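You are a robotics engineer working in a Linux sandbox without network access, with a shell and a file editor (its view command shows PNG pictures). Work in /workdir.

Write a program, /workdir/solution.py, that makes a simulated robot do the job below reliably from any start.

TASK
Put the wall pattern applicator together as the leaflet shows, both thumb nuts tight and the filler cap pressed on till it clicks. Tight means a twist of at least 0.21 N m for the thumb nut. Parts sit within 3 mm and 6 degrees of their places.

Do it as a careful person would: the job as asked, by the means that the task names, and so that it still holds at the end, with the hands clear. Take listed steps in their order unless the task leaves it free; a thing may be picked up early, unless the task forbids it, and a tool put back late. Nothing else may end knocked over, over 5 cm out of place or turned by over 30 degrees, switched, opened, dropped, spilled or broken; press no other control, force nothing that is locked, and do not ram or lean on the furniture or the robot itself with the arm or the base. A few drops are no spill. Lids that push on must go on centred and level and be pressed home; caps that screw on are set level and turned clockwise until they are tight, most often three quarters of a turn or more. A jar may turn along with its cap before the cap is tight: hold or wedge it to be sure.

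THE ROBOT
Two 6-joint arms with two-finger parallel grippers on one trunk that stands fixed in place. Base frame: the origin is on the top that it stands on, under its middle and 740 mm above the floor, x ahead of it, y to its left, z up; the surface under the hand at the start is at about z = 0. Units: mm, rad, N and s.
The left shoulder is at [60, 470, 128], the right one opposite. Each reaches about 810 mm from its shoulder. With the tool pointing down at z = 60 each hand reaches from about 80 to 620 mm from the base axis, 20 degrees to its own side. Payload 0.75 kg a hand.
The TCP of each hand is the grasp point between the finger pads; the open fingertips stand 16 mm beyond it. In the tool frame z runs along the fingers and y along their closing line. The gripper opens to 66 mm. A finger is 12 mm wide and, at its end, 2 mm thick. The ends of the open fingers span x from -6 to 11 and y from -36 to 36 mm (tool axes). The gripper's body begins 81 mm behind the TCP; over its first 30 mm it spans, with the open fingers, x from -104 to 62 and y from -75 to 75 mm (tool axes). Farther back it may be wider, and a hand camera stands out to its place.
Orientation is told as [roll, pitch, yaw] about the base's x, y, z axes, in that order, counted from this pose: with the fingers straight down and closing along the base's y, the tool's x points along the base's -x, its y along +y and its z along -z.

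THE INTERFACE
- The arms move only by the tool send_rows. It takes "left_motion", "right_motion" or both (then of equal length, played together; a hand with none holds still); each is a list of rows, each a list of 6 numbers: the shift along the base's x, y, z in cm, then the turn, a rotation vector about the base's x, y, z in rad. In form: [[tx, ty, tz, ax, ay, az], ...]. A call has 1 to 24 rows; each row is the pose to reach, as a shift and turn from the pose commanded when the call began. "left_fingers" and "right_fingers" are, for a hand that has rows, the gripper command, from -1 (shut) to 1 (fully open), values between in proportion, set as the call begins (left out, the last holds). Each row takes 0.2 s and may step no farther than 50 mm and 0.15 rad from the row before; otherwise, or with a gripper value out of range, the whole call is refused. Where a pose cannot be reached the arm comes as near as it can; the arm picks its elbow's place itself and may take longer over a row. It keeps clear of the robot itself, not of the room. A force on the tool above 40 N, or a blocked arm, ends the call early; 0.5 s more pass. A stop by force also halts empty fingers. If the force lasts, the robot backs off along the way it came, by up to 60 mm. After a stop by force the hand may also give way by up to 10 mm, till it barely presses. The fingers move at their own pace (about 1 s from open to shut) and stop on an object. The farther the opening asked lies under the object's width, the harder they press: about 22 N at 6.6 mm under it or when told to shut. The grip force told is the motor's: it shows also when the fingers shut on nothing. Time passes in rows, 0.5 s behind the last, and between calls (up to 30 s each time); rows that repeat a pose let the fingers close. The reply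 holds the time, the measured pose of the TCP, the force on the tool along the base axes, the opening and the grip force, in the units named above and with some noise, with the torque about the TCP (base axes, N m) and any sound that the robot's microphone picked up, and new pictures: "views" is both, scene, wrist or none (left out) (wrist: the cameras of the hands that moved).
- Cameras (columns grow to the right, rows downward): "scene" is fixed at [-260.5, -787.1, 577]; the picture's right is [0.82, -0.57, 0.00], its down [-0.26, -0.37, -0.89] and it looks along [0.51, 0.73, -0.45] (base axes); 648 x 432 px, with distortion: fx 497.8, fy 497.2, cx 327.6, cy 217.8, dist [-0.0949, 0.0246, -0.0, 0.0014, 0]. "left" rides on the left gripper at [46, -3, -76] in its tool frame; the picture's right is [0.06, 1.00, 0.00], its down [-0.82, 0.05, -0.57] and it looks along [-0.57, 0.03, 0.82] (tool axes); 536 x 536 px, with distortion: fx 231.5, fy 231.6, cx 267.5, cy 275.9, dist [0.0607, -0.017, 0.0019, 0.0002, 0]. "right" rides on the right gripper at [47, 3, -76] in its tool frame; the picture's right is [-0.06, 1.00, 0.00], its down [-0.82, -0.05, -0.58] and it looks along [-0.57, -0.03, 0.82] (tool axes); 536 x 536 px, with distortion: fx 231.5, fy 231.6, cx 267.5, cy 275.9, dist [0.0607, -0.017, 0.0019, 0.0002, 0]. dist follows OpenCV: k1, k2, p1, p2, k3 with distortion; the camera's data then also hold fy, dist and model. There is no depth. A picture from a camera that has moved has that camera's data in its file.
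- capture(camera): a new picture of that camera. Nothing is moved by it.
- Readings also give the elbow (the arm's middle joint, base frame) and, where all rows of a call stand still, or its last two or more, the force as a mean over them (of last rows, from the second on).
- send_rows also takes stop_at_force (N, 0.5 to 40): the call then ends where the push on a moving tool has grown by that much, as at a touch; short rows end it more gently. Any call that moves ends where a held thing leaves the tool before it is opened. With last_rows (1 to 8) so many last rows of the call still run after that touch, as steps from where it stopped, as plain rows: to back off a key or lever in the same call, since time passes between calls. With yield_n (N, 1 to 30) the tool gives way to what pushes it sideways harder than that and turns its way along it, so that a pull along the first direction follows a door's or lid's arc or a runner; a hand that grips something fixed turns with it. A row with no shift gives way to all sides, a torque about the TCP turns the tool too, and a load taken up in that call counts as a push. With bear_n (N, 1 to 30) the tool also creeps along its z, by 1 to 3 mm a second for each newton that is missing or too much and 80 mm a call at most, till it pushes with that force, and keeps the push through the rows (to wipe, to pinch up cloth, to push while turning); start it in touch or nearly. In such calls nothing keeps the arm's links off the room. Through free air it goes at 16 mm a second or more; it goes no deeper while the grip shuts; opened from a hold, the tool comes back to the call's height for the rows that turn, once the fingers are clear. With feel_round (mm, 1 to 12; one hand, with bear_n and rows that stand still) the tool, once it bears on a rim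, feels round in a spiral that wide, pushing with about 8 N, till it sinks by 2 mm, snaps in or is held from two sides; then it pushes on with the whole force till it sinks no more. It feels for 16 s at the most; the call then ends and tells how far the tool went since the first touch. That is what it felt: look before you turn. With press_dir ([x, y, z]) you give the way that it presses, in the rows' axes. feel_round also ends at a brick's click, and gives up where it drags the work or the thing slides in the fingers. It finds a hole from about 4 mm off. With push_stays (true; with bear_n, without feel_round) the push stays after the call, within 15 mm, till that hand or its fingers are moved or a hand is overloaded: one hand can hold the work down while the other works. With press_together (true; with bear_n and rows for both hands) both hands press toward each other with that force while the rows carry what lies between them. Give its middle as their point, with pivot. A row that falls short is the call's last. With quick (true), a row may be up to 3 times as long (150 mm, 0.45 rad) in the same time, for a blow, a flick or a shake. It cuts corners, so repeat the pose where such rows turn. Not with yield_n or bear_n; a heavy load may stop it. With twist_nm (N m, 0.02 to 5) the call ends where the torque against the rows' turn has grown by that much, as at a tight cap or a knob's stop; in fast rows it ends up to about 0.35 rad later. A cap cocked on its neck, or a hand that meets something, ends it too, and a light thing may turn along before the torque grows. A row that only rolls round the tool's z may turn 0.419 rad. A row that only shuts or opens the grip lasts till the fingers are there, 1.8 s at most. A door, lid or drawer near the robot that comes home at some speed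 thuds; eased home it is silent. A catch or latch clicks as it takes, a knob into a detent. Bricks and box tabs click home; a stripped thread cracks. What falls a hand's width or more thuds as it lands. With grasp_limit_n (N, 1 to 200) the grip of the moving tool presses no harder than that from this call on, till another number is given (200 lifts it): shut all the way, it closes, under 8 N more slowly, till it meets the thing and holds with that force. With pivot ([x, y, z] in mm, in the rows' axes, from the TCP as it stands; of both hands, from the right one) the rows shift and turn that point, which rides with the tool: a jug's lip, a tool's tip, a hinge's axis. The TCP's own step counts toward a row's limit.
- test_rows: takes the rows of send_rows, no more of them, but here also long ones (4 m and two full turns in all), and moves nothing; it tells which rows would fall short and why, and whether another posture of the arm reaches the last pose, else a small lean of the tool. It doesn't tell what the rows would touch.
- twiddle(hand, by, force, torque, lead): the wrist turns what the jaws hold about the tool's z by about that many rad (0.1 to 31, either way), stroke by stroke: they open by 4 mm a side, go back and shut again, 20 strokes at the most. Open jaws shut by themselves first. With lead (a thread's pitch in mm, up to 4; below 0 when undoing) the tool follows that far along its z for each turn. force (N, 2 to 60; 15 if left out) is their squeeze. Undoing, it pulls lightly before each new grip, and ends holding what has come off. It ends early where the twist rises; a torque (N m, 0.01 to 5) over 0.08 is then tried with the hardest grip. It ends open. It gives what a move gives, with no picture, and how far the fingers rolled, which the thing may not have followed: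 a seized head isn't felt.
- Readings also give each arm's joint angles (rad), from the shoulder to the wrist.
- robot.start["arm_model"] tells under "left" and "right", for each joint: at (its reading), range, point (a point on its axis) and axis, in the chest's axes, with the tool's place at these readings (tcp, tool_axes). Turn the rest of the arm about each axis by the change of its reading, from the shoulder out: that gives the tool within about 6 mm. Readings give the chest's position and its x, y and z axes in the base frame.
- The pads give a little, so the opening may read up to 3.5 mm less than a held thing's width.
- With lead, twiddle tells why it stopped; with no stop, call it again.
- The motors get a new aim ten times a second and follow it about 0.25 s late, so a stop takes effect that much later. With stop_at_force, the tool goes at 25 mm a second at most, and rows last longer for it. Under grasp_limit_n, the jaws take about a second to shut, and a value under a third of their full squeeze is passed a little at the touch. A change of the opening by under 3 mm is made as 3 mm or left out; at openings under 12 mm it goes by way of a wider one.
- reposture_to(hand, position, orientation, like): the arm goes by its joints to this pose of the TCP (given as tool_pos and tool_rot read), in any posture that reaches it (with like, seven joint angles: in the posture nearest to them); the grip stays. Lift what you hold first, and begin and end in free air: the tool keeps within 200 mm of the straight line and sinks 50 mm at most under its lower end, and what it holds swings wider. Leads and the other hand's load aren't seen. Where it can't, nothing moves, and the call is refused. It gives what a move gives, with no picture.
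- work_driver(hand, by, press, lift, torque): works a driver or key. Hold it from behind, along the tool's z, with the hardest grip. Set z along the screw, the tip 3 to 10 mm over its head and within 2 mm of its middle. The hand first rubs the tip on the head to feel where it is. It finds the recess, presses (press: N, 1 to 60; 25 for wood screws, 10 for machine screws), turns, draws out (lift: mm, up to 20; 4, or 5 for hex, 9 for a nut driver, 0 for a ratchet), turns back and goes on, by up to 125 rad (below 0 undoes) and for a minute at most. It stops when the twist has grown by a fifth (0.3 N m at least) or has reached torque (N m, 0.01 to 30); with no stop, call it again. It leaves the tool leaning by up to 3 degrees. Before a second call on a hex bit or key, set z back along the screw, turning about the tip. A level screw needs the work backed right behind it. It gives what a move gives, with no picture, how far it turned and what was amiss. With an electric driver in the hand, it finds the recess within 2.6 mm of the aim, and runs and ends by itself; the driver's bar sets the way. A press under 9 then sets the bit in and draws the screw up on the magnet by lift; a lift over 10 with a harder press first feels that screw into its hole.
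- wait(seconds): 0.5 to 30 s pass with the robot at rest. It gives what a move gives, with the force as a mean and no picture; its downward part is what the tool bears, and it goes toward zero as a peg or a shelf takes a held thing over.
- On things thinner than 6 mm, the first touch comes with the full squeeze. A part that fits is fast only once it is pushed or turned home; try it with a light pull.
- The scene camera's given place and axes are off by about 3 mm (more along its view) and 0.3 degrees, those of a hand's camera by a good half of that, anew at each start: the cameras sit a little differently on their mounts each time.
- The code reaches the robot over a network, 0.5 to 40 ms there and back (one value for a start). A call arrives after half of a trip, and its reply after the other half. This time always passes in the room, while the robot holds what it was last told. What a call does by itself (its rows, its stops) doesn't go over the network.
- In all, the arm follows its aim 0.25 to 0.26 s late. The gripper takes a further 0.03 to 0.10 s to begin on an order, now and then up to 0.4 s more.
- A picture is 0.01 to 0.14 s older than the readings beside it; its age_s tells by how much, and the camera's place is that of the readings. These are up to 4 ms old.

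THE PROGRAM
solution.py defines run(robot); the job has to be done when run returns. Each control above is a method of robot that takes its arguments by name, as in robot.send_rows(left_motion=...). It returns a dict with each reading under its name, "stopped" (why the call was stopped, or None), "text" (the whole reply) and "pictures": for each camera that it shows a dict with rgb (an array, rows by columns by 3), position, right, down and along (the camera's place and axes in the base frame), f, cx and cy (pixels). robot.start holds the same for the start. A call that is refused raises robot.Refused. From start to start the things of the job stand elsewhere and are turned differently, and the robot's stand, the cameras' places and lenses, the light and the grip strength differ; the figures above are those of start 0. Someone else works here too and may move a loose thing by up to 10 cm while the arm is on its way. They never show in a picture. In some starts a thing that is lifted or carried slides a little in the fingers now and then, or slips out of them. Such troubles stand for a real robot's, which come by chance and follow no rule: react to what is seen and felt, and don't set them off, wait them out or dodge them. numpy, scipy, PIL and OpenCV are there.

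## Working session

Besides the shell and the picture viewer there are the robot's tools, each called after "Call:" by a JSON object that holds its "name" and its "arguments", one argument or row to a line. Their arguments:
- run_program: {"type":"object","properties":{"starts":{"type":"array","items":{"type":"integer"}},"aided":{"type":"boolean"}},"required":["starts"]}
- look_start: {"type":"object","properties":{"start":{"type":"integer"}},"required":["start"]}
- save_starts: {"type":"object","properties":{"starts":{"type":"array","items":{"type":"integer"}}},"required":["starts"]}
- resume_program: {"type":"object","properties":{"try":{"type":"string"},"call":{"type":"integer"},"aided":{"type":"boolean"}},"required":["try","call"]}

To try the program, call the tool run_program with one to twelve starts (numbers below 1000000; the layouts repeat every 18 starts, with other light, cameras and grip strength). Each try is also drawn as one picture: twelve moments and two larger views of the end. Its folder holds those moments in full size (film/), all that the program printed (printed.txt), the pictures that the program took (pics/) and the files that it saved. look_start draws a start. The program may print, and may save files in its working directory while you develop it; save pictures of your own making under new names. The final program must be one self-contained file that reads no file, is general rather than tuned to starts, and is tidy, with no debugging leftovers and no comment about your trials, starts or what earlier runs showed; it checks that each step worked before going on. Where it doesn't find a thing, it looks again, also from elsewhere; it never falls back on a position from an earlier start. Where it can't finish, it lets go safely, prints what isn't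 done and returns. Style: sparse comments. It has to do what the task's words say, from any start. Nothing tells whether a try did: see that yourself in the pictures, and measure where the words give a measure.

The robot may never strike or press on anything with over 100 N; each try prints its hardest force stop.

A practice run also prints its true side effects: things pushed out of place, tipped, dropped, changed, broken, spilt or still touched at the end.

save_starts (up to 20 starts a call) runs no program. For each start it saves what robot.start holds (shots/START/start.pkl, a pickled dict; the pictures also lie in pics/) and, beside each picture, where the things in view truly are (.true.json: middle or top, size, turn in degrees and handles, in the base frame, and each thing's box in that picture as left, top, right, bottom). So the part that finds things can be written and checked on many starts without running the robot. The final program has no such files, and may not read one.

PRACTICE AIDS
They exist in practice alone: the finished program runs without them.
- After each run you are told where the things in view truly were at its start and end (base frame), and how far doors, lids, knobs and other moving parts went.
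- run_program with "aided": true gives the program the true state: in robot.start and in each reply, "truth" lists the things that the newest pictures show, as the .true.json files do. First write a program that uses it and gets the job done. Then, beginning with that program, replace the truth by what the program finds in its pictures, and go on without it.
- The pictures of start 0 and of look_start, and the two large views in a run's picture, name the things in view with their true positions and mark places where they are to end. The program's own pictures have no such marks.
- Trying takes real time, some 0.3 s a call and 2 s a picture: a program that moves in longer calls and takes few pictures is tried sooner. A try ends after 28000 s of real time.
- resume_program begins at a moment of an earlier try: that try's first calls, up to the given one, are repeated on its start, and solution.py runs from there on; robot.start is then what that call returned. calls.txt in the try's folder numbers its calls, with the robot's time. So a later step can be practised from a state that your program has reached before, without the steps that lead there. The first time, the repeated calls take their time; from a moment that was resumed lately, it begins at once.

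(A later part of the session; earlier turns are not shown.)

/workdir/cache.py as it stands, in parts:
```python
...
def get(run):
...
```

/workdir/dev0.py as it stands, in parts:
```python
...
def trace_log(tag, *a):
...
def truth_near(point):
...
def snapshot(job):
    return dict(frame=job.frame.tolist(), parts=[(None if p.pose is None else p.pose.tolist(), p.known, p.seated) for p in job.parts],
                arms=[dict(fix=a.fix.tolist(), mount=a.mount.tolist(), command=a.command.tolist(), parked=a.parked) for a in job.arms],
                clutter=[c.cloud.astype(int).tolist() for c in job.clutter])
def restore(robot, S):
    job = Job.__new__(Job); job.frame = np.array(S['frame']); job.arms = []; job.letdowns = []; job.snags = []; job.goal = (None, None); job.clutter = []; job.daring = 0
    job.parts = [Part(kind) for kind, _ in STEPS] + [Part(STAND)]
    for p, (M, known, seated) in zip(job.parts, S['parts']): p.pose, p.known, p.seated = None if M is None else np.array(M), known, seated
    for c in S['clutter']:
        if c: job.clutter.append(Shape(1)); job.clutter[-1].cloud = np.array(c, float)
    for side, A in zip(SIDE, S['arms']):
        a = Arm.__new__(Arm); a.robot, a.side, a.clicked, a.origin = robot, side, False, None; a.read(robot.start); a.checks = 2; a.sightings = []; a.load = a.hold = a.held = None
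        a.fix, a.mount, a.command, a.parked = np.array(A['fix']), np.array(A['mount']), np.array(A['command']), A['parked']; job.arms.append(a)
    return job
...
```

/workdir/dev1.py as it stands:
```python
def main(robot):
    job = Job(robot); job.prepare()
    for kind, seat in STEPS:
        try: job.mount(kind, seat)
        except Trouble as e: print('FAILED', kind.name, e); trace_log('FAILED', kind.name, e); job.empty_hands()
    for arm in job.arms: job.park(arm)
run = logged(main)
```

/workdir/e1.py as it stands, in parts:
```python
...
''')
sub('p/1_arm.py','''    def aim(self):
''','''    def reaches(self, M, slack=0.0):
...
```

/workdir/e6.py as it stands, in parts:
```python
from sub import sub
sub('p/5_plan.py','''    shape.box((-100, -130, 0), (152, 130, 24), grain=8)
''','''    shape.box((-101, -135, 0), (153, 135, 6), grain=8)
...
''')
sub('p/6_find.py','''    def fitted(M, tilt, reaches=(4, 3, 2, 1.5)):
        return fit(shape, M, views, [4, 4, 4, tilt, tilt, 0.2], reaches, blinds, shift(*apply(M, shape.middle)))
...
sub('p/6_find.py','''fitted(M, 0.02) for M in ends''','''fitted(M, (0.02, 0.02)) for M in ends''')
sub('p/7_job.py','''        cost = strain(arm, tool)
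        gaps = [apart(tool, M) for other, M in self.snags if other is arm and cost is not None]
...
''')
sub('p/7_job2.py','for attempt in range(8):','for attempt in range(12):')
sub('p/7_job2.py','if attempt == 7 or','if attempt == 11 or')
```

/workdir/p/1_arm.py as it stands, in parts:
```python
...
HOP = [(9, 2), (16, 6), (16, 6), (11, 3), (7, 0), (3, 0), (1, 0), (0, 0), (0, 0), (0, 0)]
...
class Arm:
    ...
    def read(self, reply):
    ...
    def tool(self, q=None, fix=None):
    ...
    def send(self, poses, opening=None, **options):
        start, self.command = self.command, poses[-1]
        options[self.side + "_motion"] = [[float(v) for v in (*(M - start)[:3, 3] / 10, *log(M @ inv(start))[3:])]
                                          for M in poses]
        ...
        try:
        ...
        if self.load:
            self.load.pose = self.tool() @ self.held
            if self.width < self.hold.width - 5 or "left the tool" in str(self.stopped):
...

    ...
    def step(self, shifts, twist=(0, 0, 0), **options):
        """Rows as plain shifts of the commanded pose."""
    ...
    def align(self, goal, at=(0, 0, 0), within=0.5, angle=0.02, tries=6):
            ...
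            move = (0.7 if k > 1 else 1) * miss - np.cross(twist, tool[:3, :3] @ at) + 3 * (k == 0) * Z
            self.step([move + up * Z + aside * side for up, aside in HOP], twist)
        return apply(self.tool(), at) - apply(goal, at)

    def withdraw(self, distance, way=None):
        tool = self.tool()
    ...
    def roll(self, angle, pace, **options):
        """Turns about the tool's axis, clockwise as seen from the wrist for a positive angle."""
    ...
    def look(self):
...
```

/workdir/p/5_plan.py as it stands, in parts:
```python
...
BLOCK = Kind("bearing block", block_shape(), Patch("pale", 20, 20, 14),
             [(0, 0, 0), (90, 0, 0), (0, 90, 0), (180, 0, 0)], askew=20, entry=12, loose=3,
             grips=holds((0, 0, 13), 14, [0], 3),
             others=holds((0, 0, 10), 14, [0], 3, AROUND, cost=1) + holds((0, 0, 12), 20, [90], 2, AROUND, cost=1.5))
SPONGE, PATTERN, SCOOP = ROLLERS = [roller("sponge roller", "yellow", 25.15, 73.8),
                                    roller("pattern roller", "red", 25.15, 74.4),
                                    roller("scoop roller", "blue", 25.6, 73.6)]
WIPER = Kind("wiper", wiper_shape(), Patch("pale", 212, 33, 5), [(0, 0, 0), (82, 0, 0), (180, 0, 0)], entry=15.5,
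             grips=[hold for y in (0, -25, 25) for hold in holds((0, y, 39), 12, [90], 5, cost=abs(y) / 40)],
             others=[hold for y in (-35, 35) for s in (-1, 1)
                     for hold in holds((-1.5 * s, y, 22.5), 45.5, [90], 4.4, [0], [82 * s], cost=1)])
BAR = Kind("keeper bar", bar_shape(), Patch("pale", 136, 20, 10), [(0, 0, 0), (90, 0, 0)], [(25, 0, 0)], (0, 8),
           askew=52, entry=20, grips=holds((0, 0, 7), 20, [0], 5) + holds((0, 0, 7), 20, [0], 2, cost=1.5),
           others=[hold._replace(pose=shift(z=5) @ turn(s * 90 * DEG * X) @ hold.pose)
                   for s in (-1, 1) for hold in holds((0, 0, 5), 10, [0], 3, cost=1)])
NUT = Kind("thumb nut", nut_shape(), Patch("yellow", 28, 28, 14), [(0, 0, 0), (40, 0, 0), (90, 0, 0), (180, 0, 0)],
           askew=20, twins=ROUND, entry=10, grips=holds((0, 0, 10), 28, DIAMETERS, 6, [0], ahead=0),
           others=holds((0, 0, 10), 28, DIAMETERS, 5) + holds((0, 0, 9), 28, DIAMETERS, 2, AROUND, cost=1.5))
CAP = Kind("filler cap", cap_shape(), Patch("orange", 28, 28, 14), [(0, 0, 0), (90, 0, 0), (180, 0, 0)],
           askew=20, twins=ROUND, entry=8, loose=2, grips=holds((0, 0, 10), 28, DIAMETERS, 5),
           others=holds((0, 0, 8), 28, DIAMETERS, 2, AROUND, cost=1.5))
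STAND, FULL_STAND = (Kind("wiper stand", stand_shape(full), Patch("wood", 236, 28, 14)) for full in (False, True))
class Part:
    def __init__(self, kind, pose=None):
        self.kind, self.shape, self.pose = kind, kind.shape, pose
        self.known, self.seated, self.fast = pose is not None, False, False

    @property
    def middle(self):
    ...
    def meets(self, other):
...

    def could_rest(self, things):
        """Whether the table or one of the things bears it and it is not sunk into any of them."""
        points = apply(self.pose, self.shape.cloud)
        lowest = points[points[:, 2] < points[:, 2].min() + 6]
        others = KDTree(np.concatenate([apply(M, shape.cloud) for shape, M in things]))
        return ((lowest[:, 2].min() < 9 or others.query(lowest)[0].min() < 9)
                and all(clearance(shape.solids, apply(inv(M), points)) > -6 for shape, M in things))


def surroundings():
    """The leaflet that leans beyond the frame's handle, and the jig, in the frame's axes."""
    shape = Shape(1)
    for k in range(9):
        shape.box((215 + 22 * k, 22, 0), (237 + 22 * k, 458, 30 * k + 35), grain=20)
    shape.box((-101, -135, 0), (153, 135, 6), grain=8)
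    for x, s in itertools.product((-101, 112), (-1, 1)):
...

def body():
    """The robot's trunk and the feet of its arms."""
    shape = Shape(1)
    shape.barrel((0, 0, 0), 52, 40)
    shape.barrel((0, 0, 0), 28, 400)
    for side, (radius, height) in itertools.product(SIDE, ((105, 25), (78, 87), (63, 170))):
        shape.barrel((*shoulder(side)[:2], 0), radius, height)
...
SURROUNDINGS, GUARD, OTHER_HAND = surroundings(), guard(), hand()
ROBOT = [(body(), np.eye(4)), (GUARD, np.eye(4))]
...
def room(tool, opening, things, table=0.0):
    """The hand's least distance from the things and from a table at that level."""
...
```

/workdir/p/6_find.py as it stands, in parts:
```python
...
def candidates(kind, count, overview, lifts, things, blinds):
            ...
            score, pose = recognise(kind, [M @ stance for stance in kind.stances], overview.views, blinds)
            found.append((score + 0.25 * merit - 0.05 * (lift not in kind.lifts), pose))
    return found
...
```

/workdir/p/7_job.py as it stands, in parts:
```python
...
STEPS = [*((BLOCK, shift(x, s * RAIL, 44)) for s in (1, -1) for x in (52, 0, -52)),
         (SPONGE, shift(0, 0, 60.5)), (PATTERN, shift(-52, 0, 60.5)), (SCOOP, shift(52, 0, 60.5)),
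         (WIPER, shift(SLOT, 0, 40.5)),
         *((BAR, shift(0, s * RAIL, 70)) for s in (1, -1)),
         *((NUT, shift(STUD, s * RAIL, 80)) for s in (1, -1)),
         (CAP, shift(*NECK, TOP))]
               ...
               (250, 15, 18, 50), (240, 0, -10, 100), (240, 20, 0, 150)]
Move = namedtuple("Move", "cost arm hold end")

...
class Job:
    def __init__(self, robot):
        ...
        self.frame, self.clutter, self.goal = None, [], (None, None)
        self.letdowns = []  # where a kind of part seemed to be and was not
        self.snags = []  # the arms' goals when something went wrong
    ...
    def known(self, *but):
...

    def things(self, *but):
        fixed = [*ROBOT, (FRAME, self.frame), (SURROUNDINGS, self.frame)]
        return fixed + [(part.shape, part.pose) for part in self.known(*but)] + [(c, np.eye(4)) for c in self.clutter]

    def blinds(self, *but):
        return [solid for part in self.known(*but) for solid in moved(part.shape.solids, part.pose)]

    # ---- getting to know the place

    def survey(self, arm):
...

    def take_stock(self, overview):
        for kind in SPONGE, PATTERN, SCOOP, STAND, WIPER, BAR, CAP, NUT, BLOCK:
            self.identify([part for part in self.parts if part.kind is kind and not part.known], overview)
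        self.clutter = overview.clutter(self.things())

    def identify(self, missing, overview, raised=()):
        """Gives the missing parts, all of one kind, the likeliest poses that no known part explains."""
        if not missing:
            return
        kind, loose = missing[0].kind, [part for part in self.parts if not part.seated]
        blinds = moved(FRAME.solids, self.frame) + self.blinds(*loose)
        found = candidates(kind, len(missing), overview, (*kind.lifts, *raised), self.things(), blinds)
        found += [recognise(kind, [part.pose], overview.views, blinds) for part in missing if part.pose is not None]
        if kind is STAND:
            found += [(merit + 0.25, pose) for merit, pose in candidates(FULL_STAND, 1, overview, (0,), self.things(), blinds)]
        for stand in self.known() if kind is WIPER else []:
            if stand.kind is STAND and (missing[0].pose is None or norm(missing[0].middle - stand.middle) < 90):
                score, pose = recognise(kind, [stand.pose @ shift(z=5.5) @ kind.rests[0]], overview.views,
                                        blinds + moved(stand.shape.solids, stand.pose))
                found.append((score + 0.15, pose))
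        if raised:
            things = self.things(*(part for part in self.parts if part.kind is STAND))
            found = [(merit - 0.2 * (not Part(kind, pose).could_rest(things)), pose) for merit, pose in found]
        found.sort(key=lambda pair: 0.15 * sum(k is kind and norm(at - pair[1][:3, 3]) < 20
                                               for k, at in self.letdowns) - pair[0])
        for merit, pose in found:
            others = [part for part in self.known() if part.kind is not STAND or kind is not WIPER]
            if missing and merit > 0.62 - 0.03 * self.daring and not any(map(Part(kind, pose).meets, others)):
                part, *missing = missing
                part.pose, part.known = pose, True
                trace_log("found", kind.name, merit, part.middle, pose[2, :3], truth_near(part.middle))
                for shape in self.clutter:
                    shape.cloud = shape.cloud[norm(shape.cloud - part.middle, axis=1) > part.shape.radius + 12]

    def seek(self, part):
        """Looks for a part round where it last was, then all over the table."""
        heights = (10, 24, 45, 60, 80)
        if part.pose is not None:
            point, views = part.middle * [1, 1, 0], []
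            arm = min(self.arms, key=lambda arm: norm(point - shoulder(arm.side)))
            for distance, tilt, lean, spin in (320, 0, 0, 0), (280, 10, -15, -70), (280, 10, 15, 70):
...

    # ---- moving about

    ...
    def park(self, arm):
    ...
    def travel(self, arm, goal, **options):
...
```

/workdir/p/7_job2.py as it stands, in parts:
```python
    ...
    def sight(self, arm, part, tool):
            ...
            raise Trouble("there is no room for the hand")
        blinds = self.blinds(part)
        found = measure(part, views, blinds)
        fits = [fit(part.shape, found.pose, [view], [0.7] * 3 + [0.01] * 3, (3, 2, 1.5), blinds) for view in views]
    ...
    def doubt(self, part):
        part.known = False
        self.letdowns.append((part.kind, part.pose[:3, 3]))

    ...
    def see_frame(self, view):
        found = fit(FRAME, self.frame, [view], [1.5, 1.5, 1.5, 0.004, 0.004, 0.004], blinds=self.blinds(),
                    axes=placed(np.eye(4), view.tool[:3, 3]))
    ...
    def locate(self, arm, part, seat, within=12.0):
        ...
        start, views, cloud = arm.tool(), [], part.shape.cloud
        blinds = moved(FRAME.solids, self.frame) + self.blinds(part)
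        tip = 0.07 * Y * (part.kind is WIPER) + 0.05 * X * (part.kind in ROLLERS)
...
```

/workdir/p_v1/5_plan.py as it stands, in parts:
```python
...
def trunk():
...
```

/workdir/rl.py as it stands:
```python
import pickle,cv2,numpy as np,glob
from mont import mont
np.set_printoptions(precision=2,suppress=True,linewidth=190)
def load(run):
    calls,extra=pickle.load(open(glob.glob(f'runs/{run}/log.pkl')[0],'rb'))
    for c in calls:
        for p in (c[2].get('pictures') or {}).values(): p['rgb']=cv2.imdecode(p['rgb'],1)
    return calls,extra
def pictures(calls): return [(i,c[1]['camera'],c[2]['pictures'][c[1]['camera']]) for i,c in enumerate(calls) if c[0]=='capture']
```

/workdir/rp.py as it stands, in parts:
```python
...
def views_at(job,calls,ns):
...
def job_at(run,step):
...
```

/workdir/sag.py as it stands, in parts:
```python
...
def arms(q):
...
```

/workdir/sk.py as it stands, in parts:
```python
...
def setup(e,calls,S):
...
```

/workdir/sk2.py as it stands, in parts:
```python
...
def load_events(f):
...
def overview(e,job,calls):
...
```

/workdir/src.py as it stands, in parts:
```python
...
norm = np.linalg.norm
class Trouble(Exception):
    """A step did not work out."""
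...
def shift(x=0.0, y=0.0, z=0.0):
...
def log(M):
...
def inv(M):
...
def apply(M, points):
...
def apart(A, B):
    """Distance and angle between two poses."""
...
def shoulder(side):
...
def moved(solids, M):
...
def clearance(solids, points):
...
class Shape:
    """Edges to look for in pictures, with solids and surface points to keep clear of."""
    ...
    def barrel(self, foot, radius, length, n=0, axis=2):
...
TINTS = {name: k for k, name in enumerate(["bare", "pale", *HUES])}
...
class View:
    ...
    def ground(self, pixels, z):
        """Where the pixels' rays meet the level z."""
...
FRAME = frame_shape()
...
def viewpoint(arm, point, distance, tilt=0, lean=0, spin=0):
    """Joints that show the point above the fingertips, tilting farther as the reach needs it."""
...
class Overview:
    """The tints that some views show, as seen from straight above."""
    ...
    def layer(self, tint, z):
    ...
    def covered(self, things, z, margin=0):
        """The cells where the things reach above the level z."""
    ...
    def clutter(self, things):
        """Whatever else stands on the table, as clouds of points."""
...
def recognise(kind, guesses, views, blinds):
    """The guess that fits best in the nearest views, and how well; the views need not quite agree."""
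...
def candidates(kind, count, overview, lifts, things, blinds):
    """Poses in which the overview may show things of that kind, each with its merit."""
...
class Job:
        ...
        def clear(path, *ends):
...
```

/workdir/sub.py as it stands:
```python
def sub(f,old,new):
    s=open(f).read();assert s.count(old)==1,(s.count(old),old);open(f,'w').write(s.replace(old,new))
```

View /workdir/v/a.png

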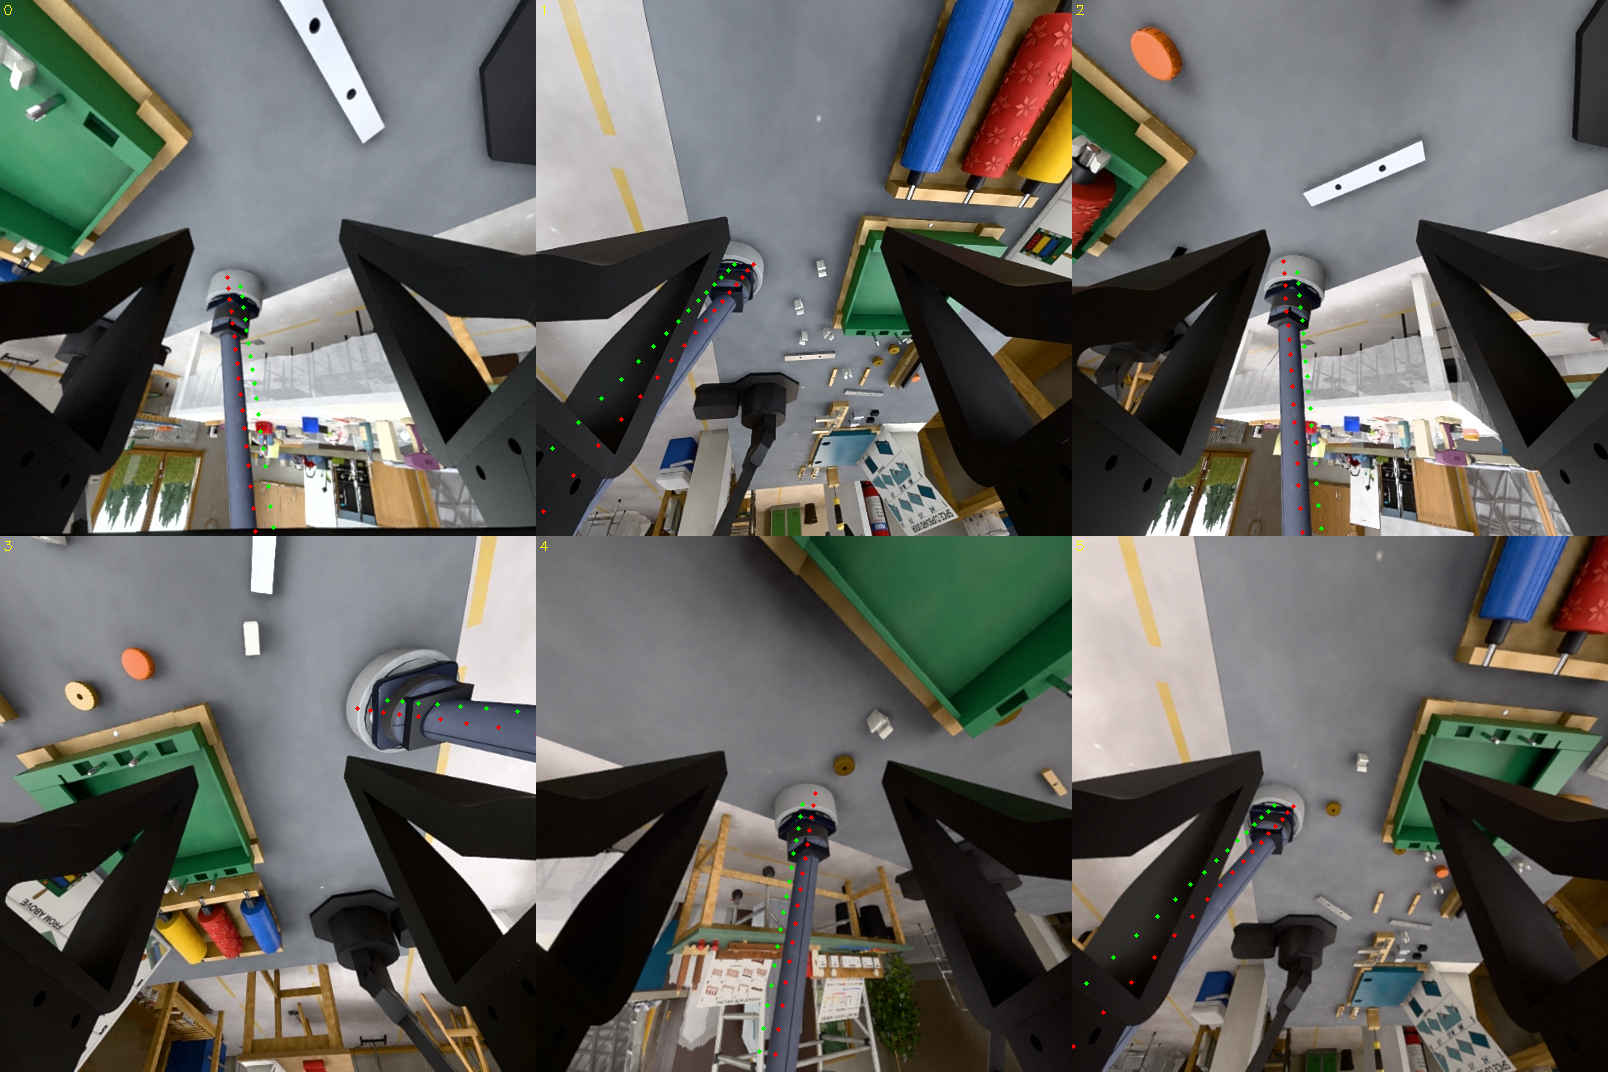

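```bash
cd /workdir; cp -r p p_v2; python3 - <<'E'
from sub import sub
f='p/5_plan.py'
sub(f,'''    def could_rest(self, things):
        """Whether the table or one of the things bears it and it is not sunk into any of them."""
        points = apply(self.pose, self.shape.cloud)
        lowest = points[points[:, 2] < points[:, 2].min() + 6]
        others = KDTree(np.concatenate([apply(M, shape.cloud) for shape, M in things]))
        return ((lowest[:, 2].min() < 9 or others.query(lowest)[0].min() < 9)
                and all(clearance(shape.solids, apply(inv(M), points)) > -6 for shape, M in things))
''','''    def could_rest(self, work):
        """Whether the table or a piece of the work bears it and it is not sunk into anything."""
        def depth(things, points):
            return -min(clearance(shape.solids, apply(inv(M), points)) for shape, M in things)

        cloud, (x, y, _) = apply(self.pose, self.shape.cloud), self.middle
        bottom = cloud[:, 2].min()
        underside = cloud if self.kind.long else np.array([(x, y, bottom)])
        borne = bottom < max(self.kind.lifts) + 9 or depth(work, underside - 9 * Z) > -1.5
        return borne and -30 < x < 750 and depth(ROBOT + work, cloud) < 8
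''')
sub(f,'''        self.kind, self.shape, self.pose = kind, kind.shape, pose
''','''        self.kind, self.shape, self.pose = kind, kind.shape, pose
        self.last = None  # where it was found at first, or last held
''')
sub(f,'''def body():
    """The robot's trunk and the feet of its arms."""
    shape = Shape(1)
    shape.barrel((0, 0, 0), 52, 40)
    shape.barrel((0, 0, 0), 28, 400)
''','''def trunk(margin):
    """The robot's trunk, a mast that leans backwards."""
    shape = Shape(1)
    shape.barrel((0, 0, 0), 52 + margin, 40 + margin)
    for z in range(0, 440, 40):
        shape.barrel((min(0, 0.37 * (95 - z)), 0, z), 29 + margin, 40)
    return shape


def body():
    """The robot's trunk and the feet of its arms."""
    shape = trunk(0)
''')
sub(f,'''    shape = Shape(1)
    shape.barrel((0, 0, 0), 58, 46)
    shape.barrel((0, 0, 0), 35, 400)
''','''    shape = trunk(6)
''')
f='p/1_arm.py'
sub(f,"self.load.pose = self.tool() @ self.held","self.load.pose = self.load.last = self.tool() @ self.held")
sub(f,'''            self.step([move + up * Z + aside * side for up, aside in HOP], twist)
''','''            self.step([move + up * Z + aside * side for up, aside in HOP], twist)
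            if self.meets():
                raise Trouble("something is in the way")
''')
f='p/7_job.py'
s=open(f).read();a=s.index('    def take_stock');b=s.index('    # ---- moving about')
s=s[:a]+'''    def take_stock(self, overview):
        for kind in SPONGE, PATTERN, SCOOP, STAND, WIPER, BAR, CAP, NUT, BLOCK:
            parts = [part for part in self.parts if part.kind is kind]
            self.assign(parts, self.proposals(parts, overview, kind.lifts), 0.62)
        self.clutter = overview.clutter(self.things())
        elsewhere = ~overview.covered(self.work(), 0, 3)
        self.decoys = {tint: overview.cells[(overview.layer(tint, 14) > 0.4) & elsewhere] for tint in TINTS}

    def proposals(self, parts, overview, lifts, hints=()):
        """Poses, each with its merit, in which the overview may show these parts of one kind."""
        kind, loose = parts[0].kind, [part for part in self.parts if not part.seated]
        blinds = moved(FRAME.solids, self.frame) + self.blinds(*loose)
        found = candidates(kind, len(parts), overview, lifts, self.things(), blinds)
        found += [recognise(kind, [pose], overview.views, blinds) for pose in hints]
        if kind is STAND:
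            full = candidates(FULL_STAND, 1, overview, lifts, self.things(), blinds)
            found += [(merit + 0.25, pose) for merit, pose in full]
        stand = self.parts[-1]
        if kind is WIPER and stand.known and (parts[0].pose is None or norm(parts[0].middle - stand.middle) < 90):
            score, pose = recognise(kind, [stand.pose @ shift(z=5.5) @ kind.rests[0]], overview.views,
                                    blinds + moved(stand.shape.solids, stand.pose))
            found.append((score + 0.15, pose))
        return found

    def assign(self, missing, found, least):
        """Gives the missing parts the likeliest poses that no known part explains."""
        for merit, pose in sorted(found, key=lambda pair: -pair[0]):
            if missing and merit > least:
                part = missing[0]
                others = [other for other in self.known() if other.kind is not STAND or part.kind is not WIPER]
                if not any(map(Part(part.kind, pose).meets, others)):
                    part.pose, part.known, missing = pose, True, missing[1:]
                    part.last = pose if part.last is None else part.last
                    trace_log("found", part.kind.name, merit, part.middle, pose[2, :3], truth_near(part.middle))
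                    for shape in self.clutter:
                        shape.cloud = shape.cloud[norm(shape.cloud - part.middle, axis=1) > part.shape.radius + 12]

    def spot(self, part, overview, least):
        """Picks out a lost part, in a pose in which it could lie and where nothing like it was before."""
        kind, work, found = part.kind, self.work(self.parts[-1]), []
        seats = [self.frame @ seat for other, seat in STEPS if other is kind]
        hints = [M for M in (part.pose, *seats) if part.last is not None and apart(M, part.last)[0] < 120]
        for merit, pose in self.proposals([part], overview, {*kind.lifts, 10, 24, 45, 60, 80}, hints):
            trial = Part(kind, pose)
            decoy = norm(self.decoys[kind.patch.tint] - trial.middle[:2], axis=1).min(initial=np.inf) < 8
            letdowns = sum(other is kind and apart(M, pose)[0] < 20 for other, M in self.letdowns)
            found.append((merit - 0.35 * (not trial.could_rest(work)) - 0.2 * decoy - 0.1 * letdowns, pose))
        self.assign([part], found, least)

    def seek(self, part):
        """Looks for a part round where it last was, then all over the table."""
        views = []
        if part.last is not None:
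            point = part.last[:3, 3] * [1, 1, 0]
            arm = min(self.arms, key=lambda arm: norm(point - shoulder(arm.side)))
            for angles in np.roll(SEARCH_VIEWS, 3 * (len(self.snags) // 2), 0):
                q = viewpoint(arm, point, *angles)
                if len(views) < 3 and q is not None and room(arm.tool(q), 66, self.things()) > 20:
                    with suppress(Trouble):
                        self.travel(arm, arm.tool(q), opening=66)
                        views.append(arm.look())
            if views:
                self.spot(part, Overview(views, point[:2], (240, 240)), 0.68)
        if not part.known:
            for arm in self.arms:
                self.park(arm)
            views += [view for arm in self.arms for view in self.survey(arm)]
            self.spot(part, Overview(views), 0.55 - 0.03 * self.daring)
        if not part.known:
            raise Trouble("it is nowhere to be seen")

'''+s[b:]
open(f,'w').write(s)
sub(f,'''    def things(self, *but):
        fixed = [*ROBOT, (FRAME, self.frame), (SURROUNDINGS, self.frame)]
        return fixed + [(part.shape, part.pose) for part in self.known(*but)] + [(c, np.eye(4)) for c in self.clutter]
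''','''    def work(self, *but):
        return [(FRAME, self.frame), (SURROUNDINGS, self.frame), *((part.shape, part.pose) for part in self.known(*but))]

    def things(self, *but):
        return ROBOT + self.work(*but) + [(shape, np.eye(4)) for shape in self.clutter]
''')
sub(f,'''Move = namedtuple''','''SEARCH_VIEWS = [(320, 0, 0, 0), (280, 10, -15, -70), (280, 10, 15, 70),
                (270, 20, 0, 20), (250, 0, -20, -120), (250, 0, 20, 120)]
Move = namedtuple''')
sub(f,'''        self.letdowns = []''','''        self.decoys = {}  # for each tint, where other things have it
        self.letdowns = []''')
sub('p/7_job2.py',"self.letdowns.append((part.kind, part.pose[:3, 3]))","self.letdowns.append((part.kind, part.pose))")
sub('dev0.py',"clutter=[c.cloud.astype(int).tolist() for c in job.clutter])","clutter=[c.cloud.astype(int).tolist() for c in job.clutter], decoys={k: v.astype(int).tolist() for k, v in job.decoys.items() if k != 'bare'})")
sub('dev0.py',"p.pose, p.known, p.seated = None if M is None else np.array(M), known, seated","p.pose, p.known, p.seated = None if M is None else np.array(M), known, seated; p.last = p.pose\n    job.decoys = {k: np.array(v, float).reshape(-1, 2) for k, v in S.get('decoys', {t: [] for t in TINTS}).items()}")
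E
python3 build.py dev0.py dev1.py; cat cache.py mock.py | head -80
```

```text
"""python3 cache.py run.. -> v/<run>.pkl ; get(run) -> job, views, truth"""
from rp import *
import sys,glob
def alltruth(calls):
    T=[]
    for c in calls:
        for t in c[2].get('truth',[]):
            if not any(t['name']==u['name'] and norm(np.array(t['centre'])-u['centre'])<5 for u in T): T.append(t)
    return T
def get(run):
    job,V,T=pickle.load(open(f'v/{run}.pkl','rb'))
    out=[]
    for side,q,width,pic in V:
        a=[a for a in job.arms if a.side==side][0];a.q,a.width=q,width
        out.append(View(a,{**pic,'rgb':cv2.imdecode(pic['rgb'],1)}))
    return job,out,T
RUNS=[os.path.basename(p) for p in sorted(glob.glob('runs/02[23]_start*'))]
if __name__=='__main__':
  for run in sys.argv[1:]:
    job,V,calls=prepared(run);job.robot=None
    for a in job.arms: a.robot=None
    pics=[p for _,_,p in pictures(calls)]
    pickle.dump((job,[(v.arm.side,v.q,v.width,{**p,'rgb':cv2.imencode('.png',p['rgb'])[1]}) for v,p in zip(V,pics)],alltruth(calls)),open(f'v/{run}.pkl','wb'))
"""ideal robot: python3 mock.py <layout start> [-v]"""
from rp import *
import sys,glob
class Mock:
    class Refused(Exception): pass
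    def __init__(s,last):
        s.start=dict(last);s.r=dict(last);s.calls=[('start',{},s.r)];s.rows=0;s.worst={};s.r['stopped']=None;s.r['t']=0;s.tag=''
    def bind(s,job): s.job=job;s.cmd={a.side:a.command.copy() for a in job.arms};s.nut=0
    def send_rows(s,**kw):
        side='left' if 'left_motion' in kw else 'right';rows=kw[side+'_motion'];arm=[a for a in s.job.arms if a.side==side][0]
        assert 1<=len(rows)<=24,len(rows)
        r=s.r=dict(s.r);r['text']='';r['stopped']=None;c0=prev=s.cmd[side];q=arm.q
        for row in rows:
            M=placed(turn(row[3:])@c0,c0[:3,3]+10*np.array(row[:3]));d,a=apart(prev,M)
            pure=d<1e-6 and norm(log(inv(prev)@M)[3:5])<1e-2
            if d>50 or a>(.419 if pure else .15): raise s.Refused('row too long %.1f %.3f'%(d,a))
            prev=M;aim=inverse(side,M)
            if aim is None: r['text']='out of reach';prev=forward(side,q+sag(q));break
            aim[5]+=2*math.pi*round((q[5]-aim[5])/2/math.pi)
            e=aim-q-sag(q);q=q+np.sign(e)*np.maximum(abs(e)-friction(q),0)
            things=[t for t in s.job.things(arm.load,s.part)]+[(OTHER_HAND,o.tool()) for o in s.job.arms if o is not arm]
            if s.check:
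                g=room(arm.tool(q),r[side+'_gripper_width'],things);k=s.tag
                if g<s.worst.get(k,(1,))[0]: s.worst[k]=(round(g,1),side,arm.tool(q)[:3,3].round(),sys._getframe(4).f_code.co_name,sys._getframe(5).f_code.co_name)
        if 'twist_nm' in kw:
            s.nut+=1
            if s.nut%3==0: r['stopped']='the torque grew'
        s.cmd[side]=prev if not r['stopped'] else forward(side,q+sag(q));s.rows+=len(rows);r['t']+=.2*len(rows)+.5
        M=forward(side,q);r[side+'_tool_pos']=M[:3,3];r[side+'_tool_rot']=Rotation.from_matrix((M@inv(DOWN))[:3,:3]).as_euler('xyz');r[side+'_joint angles']=np.insert(q,2,0)
        if side+'_fingers' in kw:
            w=(kw[side+'_fingers']+1)*33
            if w==0 and sys._getframe(2).f_code.co_name=='grip': w=s.width-1
            r[side+'_gripper_width']=w
        s.calls.append(('send_rows',kw,r));return r
class FV:
    def __init__(s,arm): s.tool=arm.tool()
Arm.look=lambda arm:FV(arm)
src.measure=lambda part,views,blinds:Fit(part.pose,1,100,None)
src.best_fit=lambda shape,guesses,*a,**k:Fit(guesses[len(guesses)//2],1,100,None)
Job.see_load=lambda *a:None
Job.see_frame=lambda job,v:job.frame
def locate(job,arm,part,seat,within=0): part.pose=job.frame@seat;return True
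Job.locate=locate
Arm.tighten=lambda *a:True
_sp=Arm.spring
def spring(arm,*a): arm.clicked=True;return _sp(arm,*a)
Arm.spring=spring
src.fit=lambda shape,M,*a,**k:Fit(M,1,100,None)
_pick=Job.pick
def pick(job,arm,part,hold,**k): arm.robot.width=hold.width;arm.robot.part=part;return _pick(job,arm,part,hold,**k)
Job.pick=pick
def seek(job,part): raise SystemExit('seek')
Job.seek=seek
def setup(n,check=True):
    S,last=pickle.load(open(glob.glob(f'v/stock_*{n}.pkl')[0],'rb'));r=Mock(last);job=restore(r,S);r.bind(job);src.TAP[0]=r;r.part=None;r.check=check;src.TXT.clear();return r,job
if __name__=='__main__':
    n=sys.argv[1];r,job=setup(n);t0=time.time();out=[]
```

```bash
cd /workdir; cat > m39.py <<'E'
import glob,pickle,numpy as np
F=[]
for d in sorted(glob.glob('runs/03[12]*')):
    calls,_=pickle.load(open(d+'/log.pkl','rb'))
    for n,c in enumerate(calls):
        if c[0]=='send_rows':
            side='left' if 'left_motion' in c[1] else 'right';R=np.array(c[1][side+'_motion'])
            if len(R)==10 and abs(R[1,2]-R[0,2]-.7)<1e-6:
                f=c[2][side+'_contact_force'][2];F.append(f)
                if f>15: print(d[5:],n,f,c[2][side+'_tool_pos'])
print(len(F),np.percentile(F,[1,50,90,99,99.9]))
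E
python3 m39.py | tail -32
```

```text
032_start256 794 26.6 [383.5, -290.7, 47.4]
032_start257 1170 19.2 [288.8, 183.1, 123.8]
032_start257 1171 22.5 [289.2, 181.8, 121.3]
032_start257 1172 24.6 [290.1, 181.7, 117.1]
032_start259 299 26.4 [322.7, 238.5, 91.9]
032_start259 300 32.4 [323.2, 237.9, 88.5]
032_start259 379 27.2 [320.8, 238.0, 94.6]
032_start259 380 31.1 [321.7, 237.0, 91.5]
032_start259 381 33.8 [320.3, 237.3, 87.3]
032_start259 417 28.7 [322.9, 238.2, 94.7]
032_start259 418 34.4 [322.1, 237.4, 92.8]
032_start259 663 26.5 [318.7, 238.0, 93.8]
032_start259 664 30.4 [319.3, 237.4, 91.6]
032_start259 665 33.5 [316.6, 237.0, 87.4]
032_start259 666 36.3 [316.6, 237.0, 85.9]
032_start260 566 16.7 [411.3, -530.5, 38.4]
032_start260 567 19.3 [411.2, -530.2, 38.3]
032_start260 614 17.1 [406.4, -594.6, 39.8]
032_start260 615 19.2 [405.9, -594.8, 39.8]
032_start260 616 21.0 [405.4, -595.6, 40.1]
032_start262 612 15.5 [403.9, -534.0, 35.1]
032_start262 613 20.6 [403.5, -534.2, 35.2]
032_start262 614 23.1 [403.7, -534.4, 34.8]
032_start262 615 26.7 [404.1, -533.4, 34.5]
032_start262 629 15.8 [403.9, -537.9, 34.9]
032_start262 630 18.1 [403.8, -537.4, 34.8]
032_start262 631 22.8 [403.7, -537.5, 34.6]
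032_start262 632 25.9 [403.9, -537.4, 34.5]
2629 [-1.5     0.8     1.7    15.716  33.6116]
```

```bash
cd /workdir; python3 - <<'E'
from sub import sub
f='p/7_job.py'
sub(f,'''                others = [other for other in self.known() if other.kind is not STAND or part.kind is not WIPER]
                if not any(map(Part(part.kind, pose).meets, others)):
''','''                if not any(map(Part(part.kind, pose).meets, self.known(self.holder(part)))):
''')
sub(f,"part.kind, self.work(self.parts[-1]), []","part.kind, self.work(self.holder(part)), []")
sub(f,'''        stand = self.parts[-1]
        if kind is WIPER and stand.known and''','''        stand = self.holder(parts[0])
        if stand and stand.known and''')
sub(f,'''    def work(self, *but):''','''    def holder(self, part):
        """The thing that the part may stand in."""
        return self.parts[-1] if part.kind is WIPER else None

    def work(self, *but):''')
E
python3 build.py dev0.py dev1.py; cat > sk4.py <<'E'
from sk2 import *
def decoys(run):
    f=f'v/decoy_{run}.pkl'
    if not os.path.exists(f):
        job,calls,LOG=job_at(run,0);first=[c for c in range(len(calls)) if calls[c][0]=='capture'][:32]
        n0=load.S0=int([l for l in open(f'runs/{run}/log.txt') if ' STEP 0 ' in l][0].split()[0])
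        o=Overview(views_at(job,calls,[n for n in first if n<=n0]));free=~o.covered(job.work(),0,3)
        pickle.dump({t:o.cells[(o.layer(t,14)>.4)&free] for t in TINTS},open(f,'wb'))
    return pickle.load(open(f,'rb'))
_assign=Job.assign
def assign(job,missing,found,least): job.found=sorted(found,key=lambda p:-p[0]);return _assign(job,missing,found,least)
Job.assign=assign
if __name__=='__main__':
  for f in sys.argv[1:]:
    E,calls,S=load_events(f);seen=set()
    for e in E:
        if len(e['truth'])!=1: continue
        t=e['truth'][0];key=tuple(np.round(np.array(t['centre'])/15))
        if key in seen: continue
        seen.add(key);job,part=setup(e,calls,S);job.decoys=decoys(e['run']);k=part.kind
        V=views_at(job,calls,e['ns']);c=np.mean([v.ground([(268,150)],0)[0] for v in V[:3]],0);part.last=shift(*c)
        job.spot(part,Overview(V[:3] if len(V)<18 else V[:-18] or V,c[:2],(240,240)),.68);g=''
        if not part.known and len(V)>=18: job.spot(part,Overview(V),.55);g='G'
        def ok(M): m=apply(M,k.shape.middle);return norm((m-t['centre'])[:2])<(25 if k.long else 15) and abs(m[2]-t['centre'][2])<20
        good=[m for m,M in job.found if ok(M)];bad=[(round(m,2),apply(M,k.shape.middle).astype(int)) for m,M in job.found if not ok(M) and not any(map(Part(k,M).meets,job.known(part)))]
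        print('OK  ' if part.known and ok(part.pose) else 'BAD ' if part.known else 'NONE',e['run'][:3],e['run'][-3:],e['n'],g,k.name[:9],[int(v) for v in t['centre']],t['tilt'],'%.2f'%max(good,default=0),'%.2f'%bad[0][0] if bad else '',bad[0][1] if bad else '',flush=True)
E
(ls v/seek_*.pkl | OMP_NUM_THREADS=1 timeout 570 xargs -P2 -n1 python3 sk4.py > v/sk4.txt 2>&1); grep -c ^OK v/sk4.txt; grep -v ^OK v/sk4.txt | tail -30
```

```text
66
NONE 029 235 286  bearing b [66, 9, 10] 90 0.56 0.36 [255 -46  93]
BAD  029 241 246  bearing b [136, -78, 12] 90 0.73 0.74 [ 35 -70  22]
NONE 029 240 1303  wiper [354, 31, 71] 5 0.07 0.27 [ 233 -161    4]
NONE 032 254 262  bearing b [367, -127, 57] 0 0.36 0.54 [533  92   6]
NONE 032 257 322  bearing b [138, -43, 7] 90 0.00 0.52 [640 -75  10]
NONE 032 257 499  bearing b [264, -26, 57] 0 0.61 0.67 [313 -29  72]
BAD  032 256 498  wiper [400, 79, 63] 4 0.25 0.38 [492 199  67]
NONE 032 259 98  bearing b [317, 237, 57] 0 0.34 0.59 [272   0  57]
NONE 032 260 96  bearing b [371, 119, 24] 0 0.55 0.62 [  86 -218   33]
BAD  032 260 1227  filler ca [426, 13, 68] 20 0.73 0.83 [466  19  14]
NONE 032 261 559  keeper ba [240, -164, 81] 59 0.54 0.59 [ 388 -310   28]
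NONE 032 262 1061 G thumb nut [2264, -2513, -729] 42 0.00 0.49 [225 183  38]
```

```bash
cd /workdir; python3 - <<'E'
from sub import sub
f='p/7_job.py'
s=open(f).read();a=s.index('    def proposals');b=s.index('    def assign')
s=s[:a]+'''    def proposals(self, parts, overview, lifts, berths=()):
        """Poses, each with its merit, in which the overview may show these parts of one kind."""
        kind, stand = parts[0].kind, self.holder(parts[0])
        blinds = moved(FRAME.solids, self.frame) + self.blinds(*(part for part in self.parts if not part.seated))
        found = candidates(kind, len(parts), overview, lifts, self.things(), blinds)
        if kind is STAND:
            full = candidates(FULL_STAND, 1, overview, lifts, self.things(), blinds)
            found += [(merit + 0.25, pose) for merit, pose in full]
        if stand and stand.known and (parts[0].last is None or apart(parts[0].last, stand.pose)[0] < 150):
            berths = [*berths, stand.pose @ shift(z=5.5) @ kind.rests[0]]
            blinds += moved(stand.shape.solids, stand.pose)
        found += [(score + 0.15, pose) for score, pose in (recognise(kind, [M], overview.views, blinds) for M in berths)]
        return found

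'''+s[b:]
a=s.index('    def spot');b=s.index('    def seek')
s=s[:a]+'''    def spot(self, part, overview, least):
        """Picks out a lost part, in a pose in which it could lie and where nothing like it was before."""
        kind, work, found = part.kind, self.work(self.holder(part)), []
        seats = [self.frame @ seat for other, seat in STEPS
                 if other is kind and part.last is not None and apart(self.frame @ seat, part.last)[0] < 100]
        for merit, pose in self.proposals([part], overview, {*kind.lifts, 10, 24, 45, 60, 80}, seats):
            trial = Part(kind, pose)
            borne = trial.could_rest(work) or any(apart(seat, pose)[0] < 8 for seat in seats)
            decoy = norm(self.decoys[kind.patch.tint] - trial.middle[:2], axis=1).min(initial=np.inf) < 8
            letdowns = sum(other is kind and apart(M, pose)[0] < 20 for other, M in self.letdowns)
            found.append((merit - 0.35 * (not borne) - 0.2 * decoy - 0.1 * letdowns, pose))
        self.assign([part], found, least)

'''+s[b:]
open(f,'w').write(s)
sub('p/5_plan.py',"depth(ROBOT + work, cloud) < 8","depth(ROBOT[:1] + work, cloud) < 8")
sub('p/6_find.py',"found.append((score + 0.25 * merit - 0.05","found.append((score * min(1, 0.4 + 2 * merit) + 0.25 * merit - 0.05")
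sub('p/7_job2.py','''        blinds = self.blinds(part)
        found = measure''','''        blinds = self.blinds(part)
        found = measure''')
# the frame always counts among the blinds
sub(f,'''    def blinds(self, *but):
        return [solid for part in self.known(*but) for solid in moved(part.shape.solids, part.pose)]
''','''    def blinds(self, *but):
        """The solids that may hide something: the frame and the known parts, but for those named."""
        things = [(part.shape, part.pose) for part in self.known(*but)] + [(FRAME, self.frame)] * (FRAME not in but)
        return [solid for shape, M in things for solid in moved(shape.solids, M)]
''')
sub(f,"blinds = moved(FRAME.solids, self.frame) + self.blinds(*(part for","blinds = self.blinds(*(part for")
g='p/7_job2.py'
sub(g,"blinds=self.blinds(),","blinds=self.blinds(FRAME),")
sub(g,"blinds = moved(FRAME.solids, self.frame) + self.blinds(part)","blinds = self.blinds(part)")
E
python3 build.py dev0.py dev1.py; grep -n "blinds(" p/*.py | cut -c1-170; (ls v/seek_032_start25[4679].pkl v/seek_032_start26[012].pkl v/seek_029_start2{35,39,40}.pkl | OMP_NUM_THREADS=1 timeout 570 xargs -P2 -n1 python3 sk4.py > v/sk4.txt 2>&1); grep -c ^OK v/sk4.txt; grep -v ^OK v/sk4.txt | tail -30; grep -E "wiper|roller| r \[| ro \[| rol \[|57\]" v/sk4.txt
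```

```text
p/7_job.py:47:    def blinds(self, *but):
p/7_job.py:109:        blinds = self.blinds(*(part for part in self.parts if not part.seated))
p/7_job2.py:24:        blinds = self.blinds(part)
p/7_job2.py:95:        found = fit(FRAME, self.frame, [view], [1.5, 1.5, 1.5, 0.004, 0.004, 0.004], blinds=self.blinds(FRAME),
p/7_job2.py:335:        blinds = self.blinds(part)
34
NONE 029 240 1303  wiper [354, 31, 71] 5 0.57 0.21 [ 233 -161    4]
NONE 032 257 322  bearing b [138, -43, 7] 90 0.00 0.52 [640 -75  10]
NONE 032 260 96  bearing b [371, 119, 24] 0 0.55 0.62 [  86 -218   33]
NONE 032 261 559  keeper ba [240, -164, 81] 59 0.63 0.46 [221  19  84]
NONE 032 262 1061 G thumb nut [2264, -2513, -729] 42 0.00 0.43 [225 183  38]
OK   029 239 403  wiper [461, -210, 28] 4 0.78 0.32 [ 352 -355   14]
OK   029 235 631  wiper [561, -295, 5] 81 0.93 0.29 [ 489 -393   14]
OK   029 240 1229  wiper [563, -170, 5] 81 0.95 0.66 [ 569 -216    4]
NONE 029 240 1303  wiper [354, 31, 71] 5 0.57 0.21 [ 233 -161    4]
OK   032 254 206  bearing b [403, -196, 13] 0 1.00 0.56 [ 316 -130   57]
OK   032 254 262  bearing b [367, -127, 57] 0 0.86 0.57 [ 312 -129   56]
OK   032 256 366  pattern r [349, 375, 40] 117 0.76 0.46 [343 410  33]
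OK   032 256 498  wiper [400, 79, 63] 4 0.75 0.30 [492 199  67]
OK   032 257 499  bearing b [264, -26, 57] 0 1.02 0.67 [313 -29  72]
OK   032 257 764  pattern r [356, 330, 52] 49 0.69 0.35 [354 301  78]
OK   032 259 98  bearing b [317, 237, 57] 0 0.84 0.59 [272   0  57]
OK   032 262 660  sponge ro [441, 375, 40] 37 0.88 0.43 [444 410  33]
OK   032 262 685  sponge ro [369, 96, 50] 148 0.74 0.41 [365  90  70]
OK   032 262 764  scoop rol [260, 375, 40] 27 0.86 0.24 [211 340  41]
```

```bash
cd /workdir; cat > stk.py <<'E'
"""re-runs the stock-taking of logged runs and compares with the logged one"""
from rp import *
import sys
for run in sys.argv[1:]:
    run=os.path.basename(run);job,calls,LOG=job_at(run,0);old=[(p.kind,p.middle) for p in job.known()]
    n0=int([l for l in open(f'runs/{run}/log.txt') if ' STEP 0 ' in l][0].split()[0])
    V=views_at(job,calls,[n for n in range(n0+1) if calls[n][0]=='capture'])
    job.parts=[Part(k) for k,_ in STEPS]+[Part(STAND)];job.clutter=[];src.TXT.clear();job.take_stock(Overview(V))
    diff=[(p.kind.name,p.middle.round()) for p in job.known() if not any(k is p.kind and norm(m-p.middle)<6 for k,m in old)]
    M={}
    for l in src.TXT:
        w=l.split();i=next(i for i,x in enumerate(w) if i>1 and x[0].isdigit());M[' '.join(w[2:i])]=float(w[i])
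    print(run,len(old),len(job.known()),diff,' '.join('%s%.2f'%(k[:3]+k[-1],v) for k,v in M.items()),flush=True)
E
(ls -d runs/03[12]* runs/029* | OMP_NUM_THREADS=1 timeout 575 xargs -P2 -n1 python3 stk.py 2>&1 | tail -32)
```

```text
029_start234 16 16 [] spor0.95 patr0.79 scor0.87 wipd1.21 wipr0.88 keer1.04 filp1.03 thut0.99 beak0.81
029_start235 16 16 [] spor0.95 patr0.77 scor0.85 wipd1.01 wipr0.89 keer1.11 filp1.01 thut1.01 beak0.87
029_start236 16 16 [] spor0.83 patr0.73 scor0.85 wipd1.23 wipr0.89 keer1.06 filp1.03 thut0.99 beak0.93
029_start237 16 16 [] spor0.92 patr0.76 scor0.87 wipd1.05 wipr0.98 keer1.07 filp1.09 thut0.97 beak0.86
029_start238 16 16 [] spor0.87 patr0.79 scor0.87 wipd1.20 wipr0.82 keer1.10 filp1.01 thut1.04 beak0.85
029_start239 16 16 [] spor0.90 patr0.81 scor0.92 wipd1.25 wipr0.90 keer1.00 filp1.06 thut1.06 beak0.87
029_start241 16 16 [] spor0.84 patr0.77 scor0.83 wipd1.06 wipr0.84 keer1.11 filp1.09 thut0.98 beak0.87
029_start240 16 16 [] spor0.88 patr0.90 scor0.88 wipd1.07 wipr0.96 keer1.09 filp1.06 thut1.04 beak0.83
029_start242 16 16 [] spor0.91 patr0.77 scor0.87 wipd1.03 wipr0.93 keer0.96 filp0.99 thut0.97 beak0.89
029_start243 16 16 [] spor0.95 patr0.82 scor0.87 wipd1.07 wipr0.96 keer1.03 filp1.02 thut1.04 beak0.80
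031_start244 16 16 [] spor0.95 patr0.85 scor0.91 wipd1.23 wipr0.95 keer1.02 filp1.02 thut0.99 beak0.90
031_start245 16 16 [] spor0.84 patr0.76 scor0.89 wipd1.21 wipr0.90 keer0.89 filp0.96 thut1.00 beak0.81
031_start246 16 16 [] spor0.92 patr0.86 scor0.87 wipd1.17 wipr0.89 keer0.92 filp0.99 thut1.04 beak0.84
031_start247 16 16 [] spor0.90 patr0.85 scor0.91 wipd1.05 wipr0.91 keer1.04 filp1.00 thut1.00 beak0.86
031_start248 16 16 [] spor0.90 patr0.85 scor0.86 wipd1.22 wipr0.83 keer1.09 filp0.92 thut0.98 beak0.83
031_start249 16 16 [] spor0.92 patr0.74 scor0.85 wipd1.12 wipr0.86 keer0.98 filp1.03 thut0.99 beak0.80
031_start250 16 16 [] spor0.89 patr0.87 scor0.87 wipd0.97 wipr0.96 keer1.05 filp1.01 thut1.04 beak0.91
031_start251 16 16 [] spor0.91 patr0.82 scor0.87 wipd1.18 wipr0.87 keer1.04 filp1.01 thut0.99 beak0.90
031_start252 16 16 [] spor0.89 patr0.78 scor0.85 wipd1.22 wipr0.83 keer1.05 filp1.05 thut0.99 beak0.75
031_start253 16 16 [] spor0.92 patr0.76 scor0.85 wipd1.03 wipr0.88 keer1.06 filp0.99 thut1.01 beak0.85
032_start249 16 16 [] spor0.90 patr0.75 scor0.86 wipd1.11 wipr0.94 keer0.98 filp1.02 thut0.97 beak0.76
032_start254 16 16 [] spor0.89 patr0.81 scor0.81 wipd1.24 wipr0.96 keer1.05 filp1.02 thut1.02 beak0.88
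032_start255 16 16 [] spor0.89 patr0.79 scor0.88 wipd1.03 wipr0.99 keer1.06 filp1.11 thut1.02 beak0.83
032_start256 16 16 [] spor0.95 patr0.84 scor0.94 wipd1.26 wipr0.90 keer1.13 filp1.04 thut1.06 beak0.91
032_start257 16 16 [] spor0.90 patr0.80 scor0.89 wipd1.19 wipr0.85 keer1.05 filp1.06 thut1.06 beak0.87
032_start258 16 16 [] spor0.90 patr0.89 scor0.89 wipd1.08 wipr1.03 keer1.08 filp1.04 thut0.96 beak0.83
032_start259 16 16 [] spor0.86 patr0.72 scor0.81 wipd1.06 wipr0.79 keer0.96 filp1.08 thut0.96 beak0.79
032_start260 16 16 [] spor0.87 patr0.77 scor0.79 wipd0.95 wipr0.85 keer0.92 filp1.05 thut1.01 beak0.86
032_start261 16 16 [] spor0.91 patr0.80 scor0.88 wipd1.06 wipr0.82 keer1.01 filp1.04 thut1.01 beak0.87
032_start262 16 16 [] spor0.90 patr0.81 scor0.90 wipd1.23 wipr0.95 keer1.04 filp0.98 thut1.01 beak0.89
```

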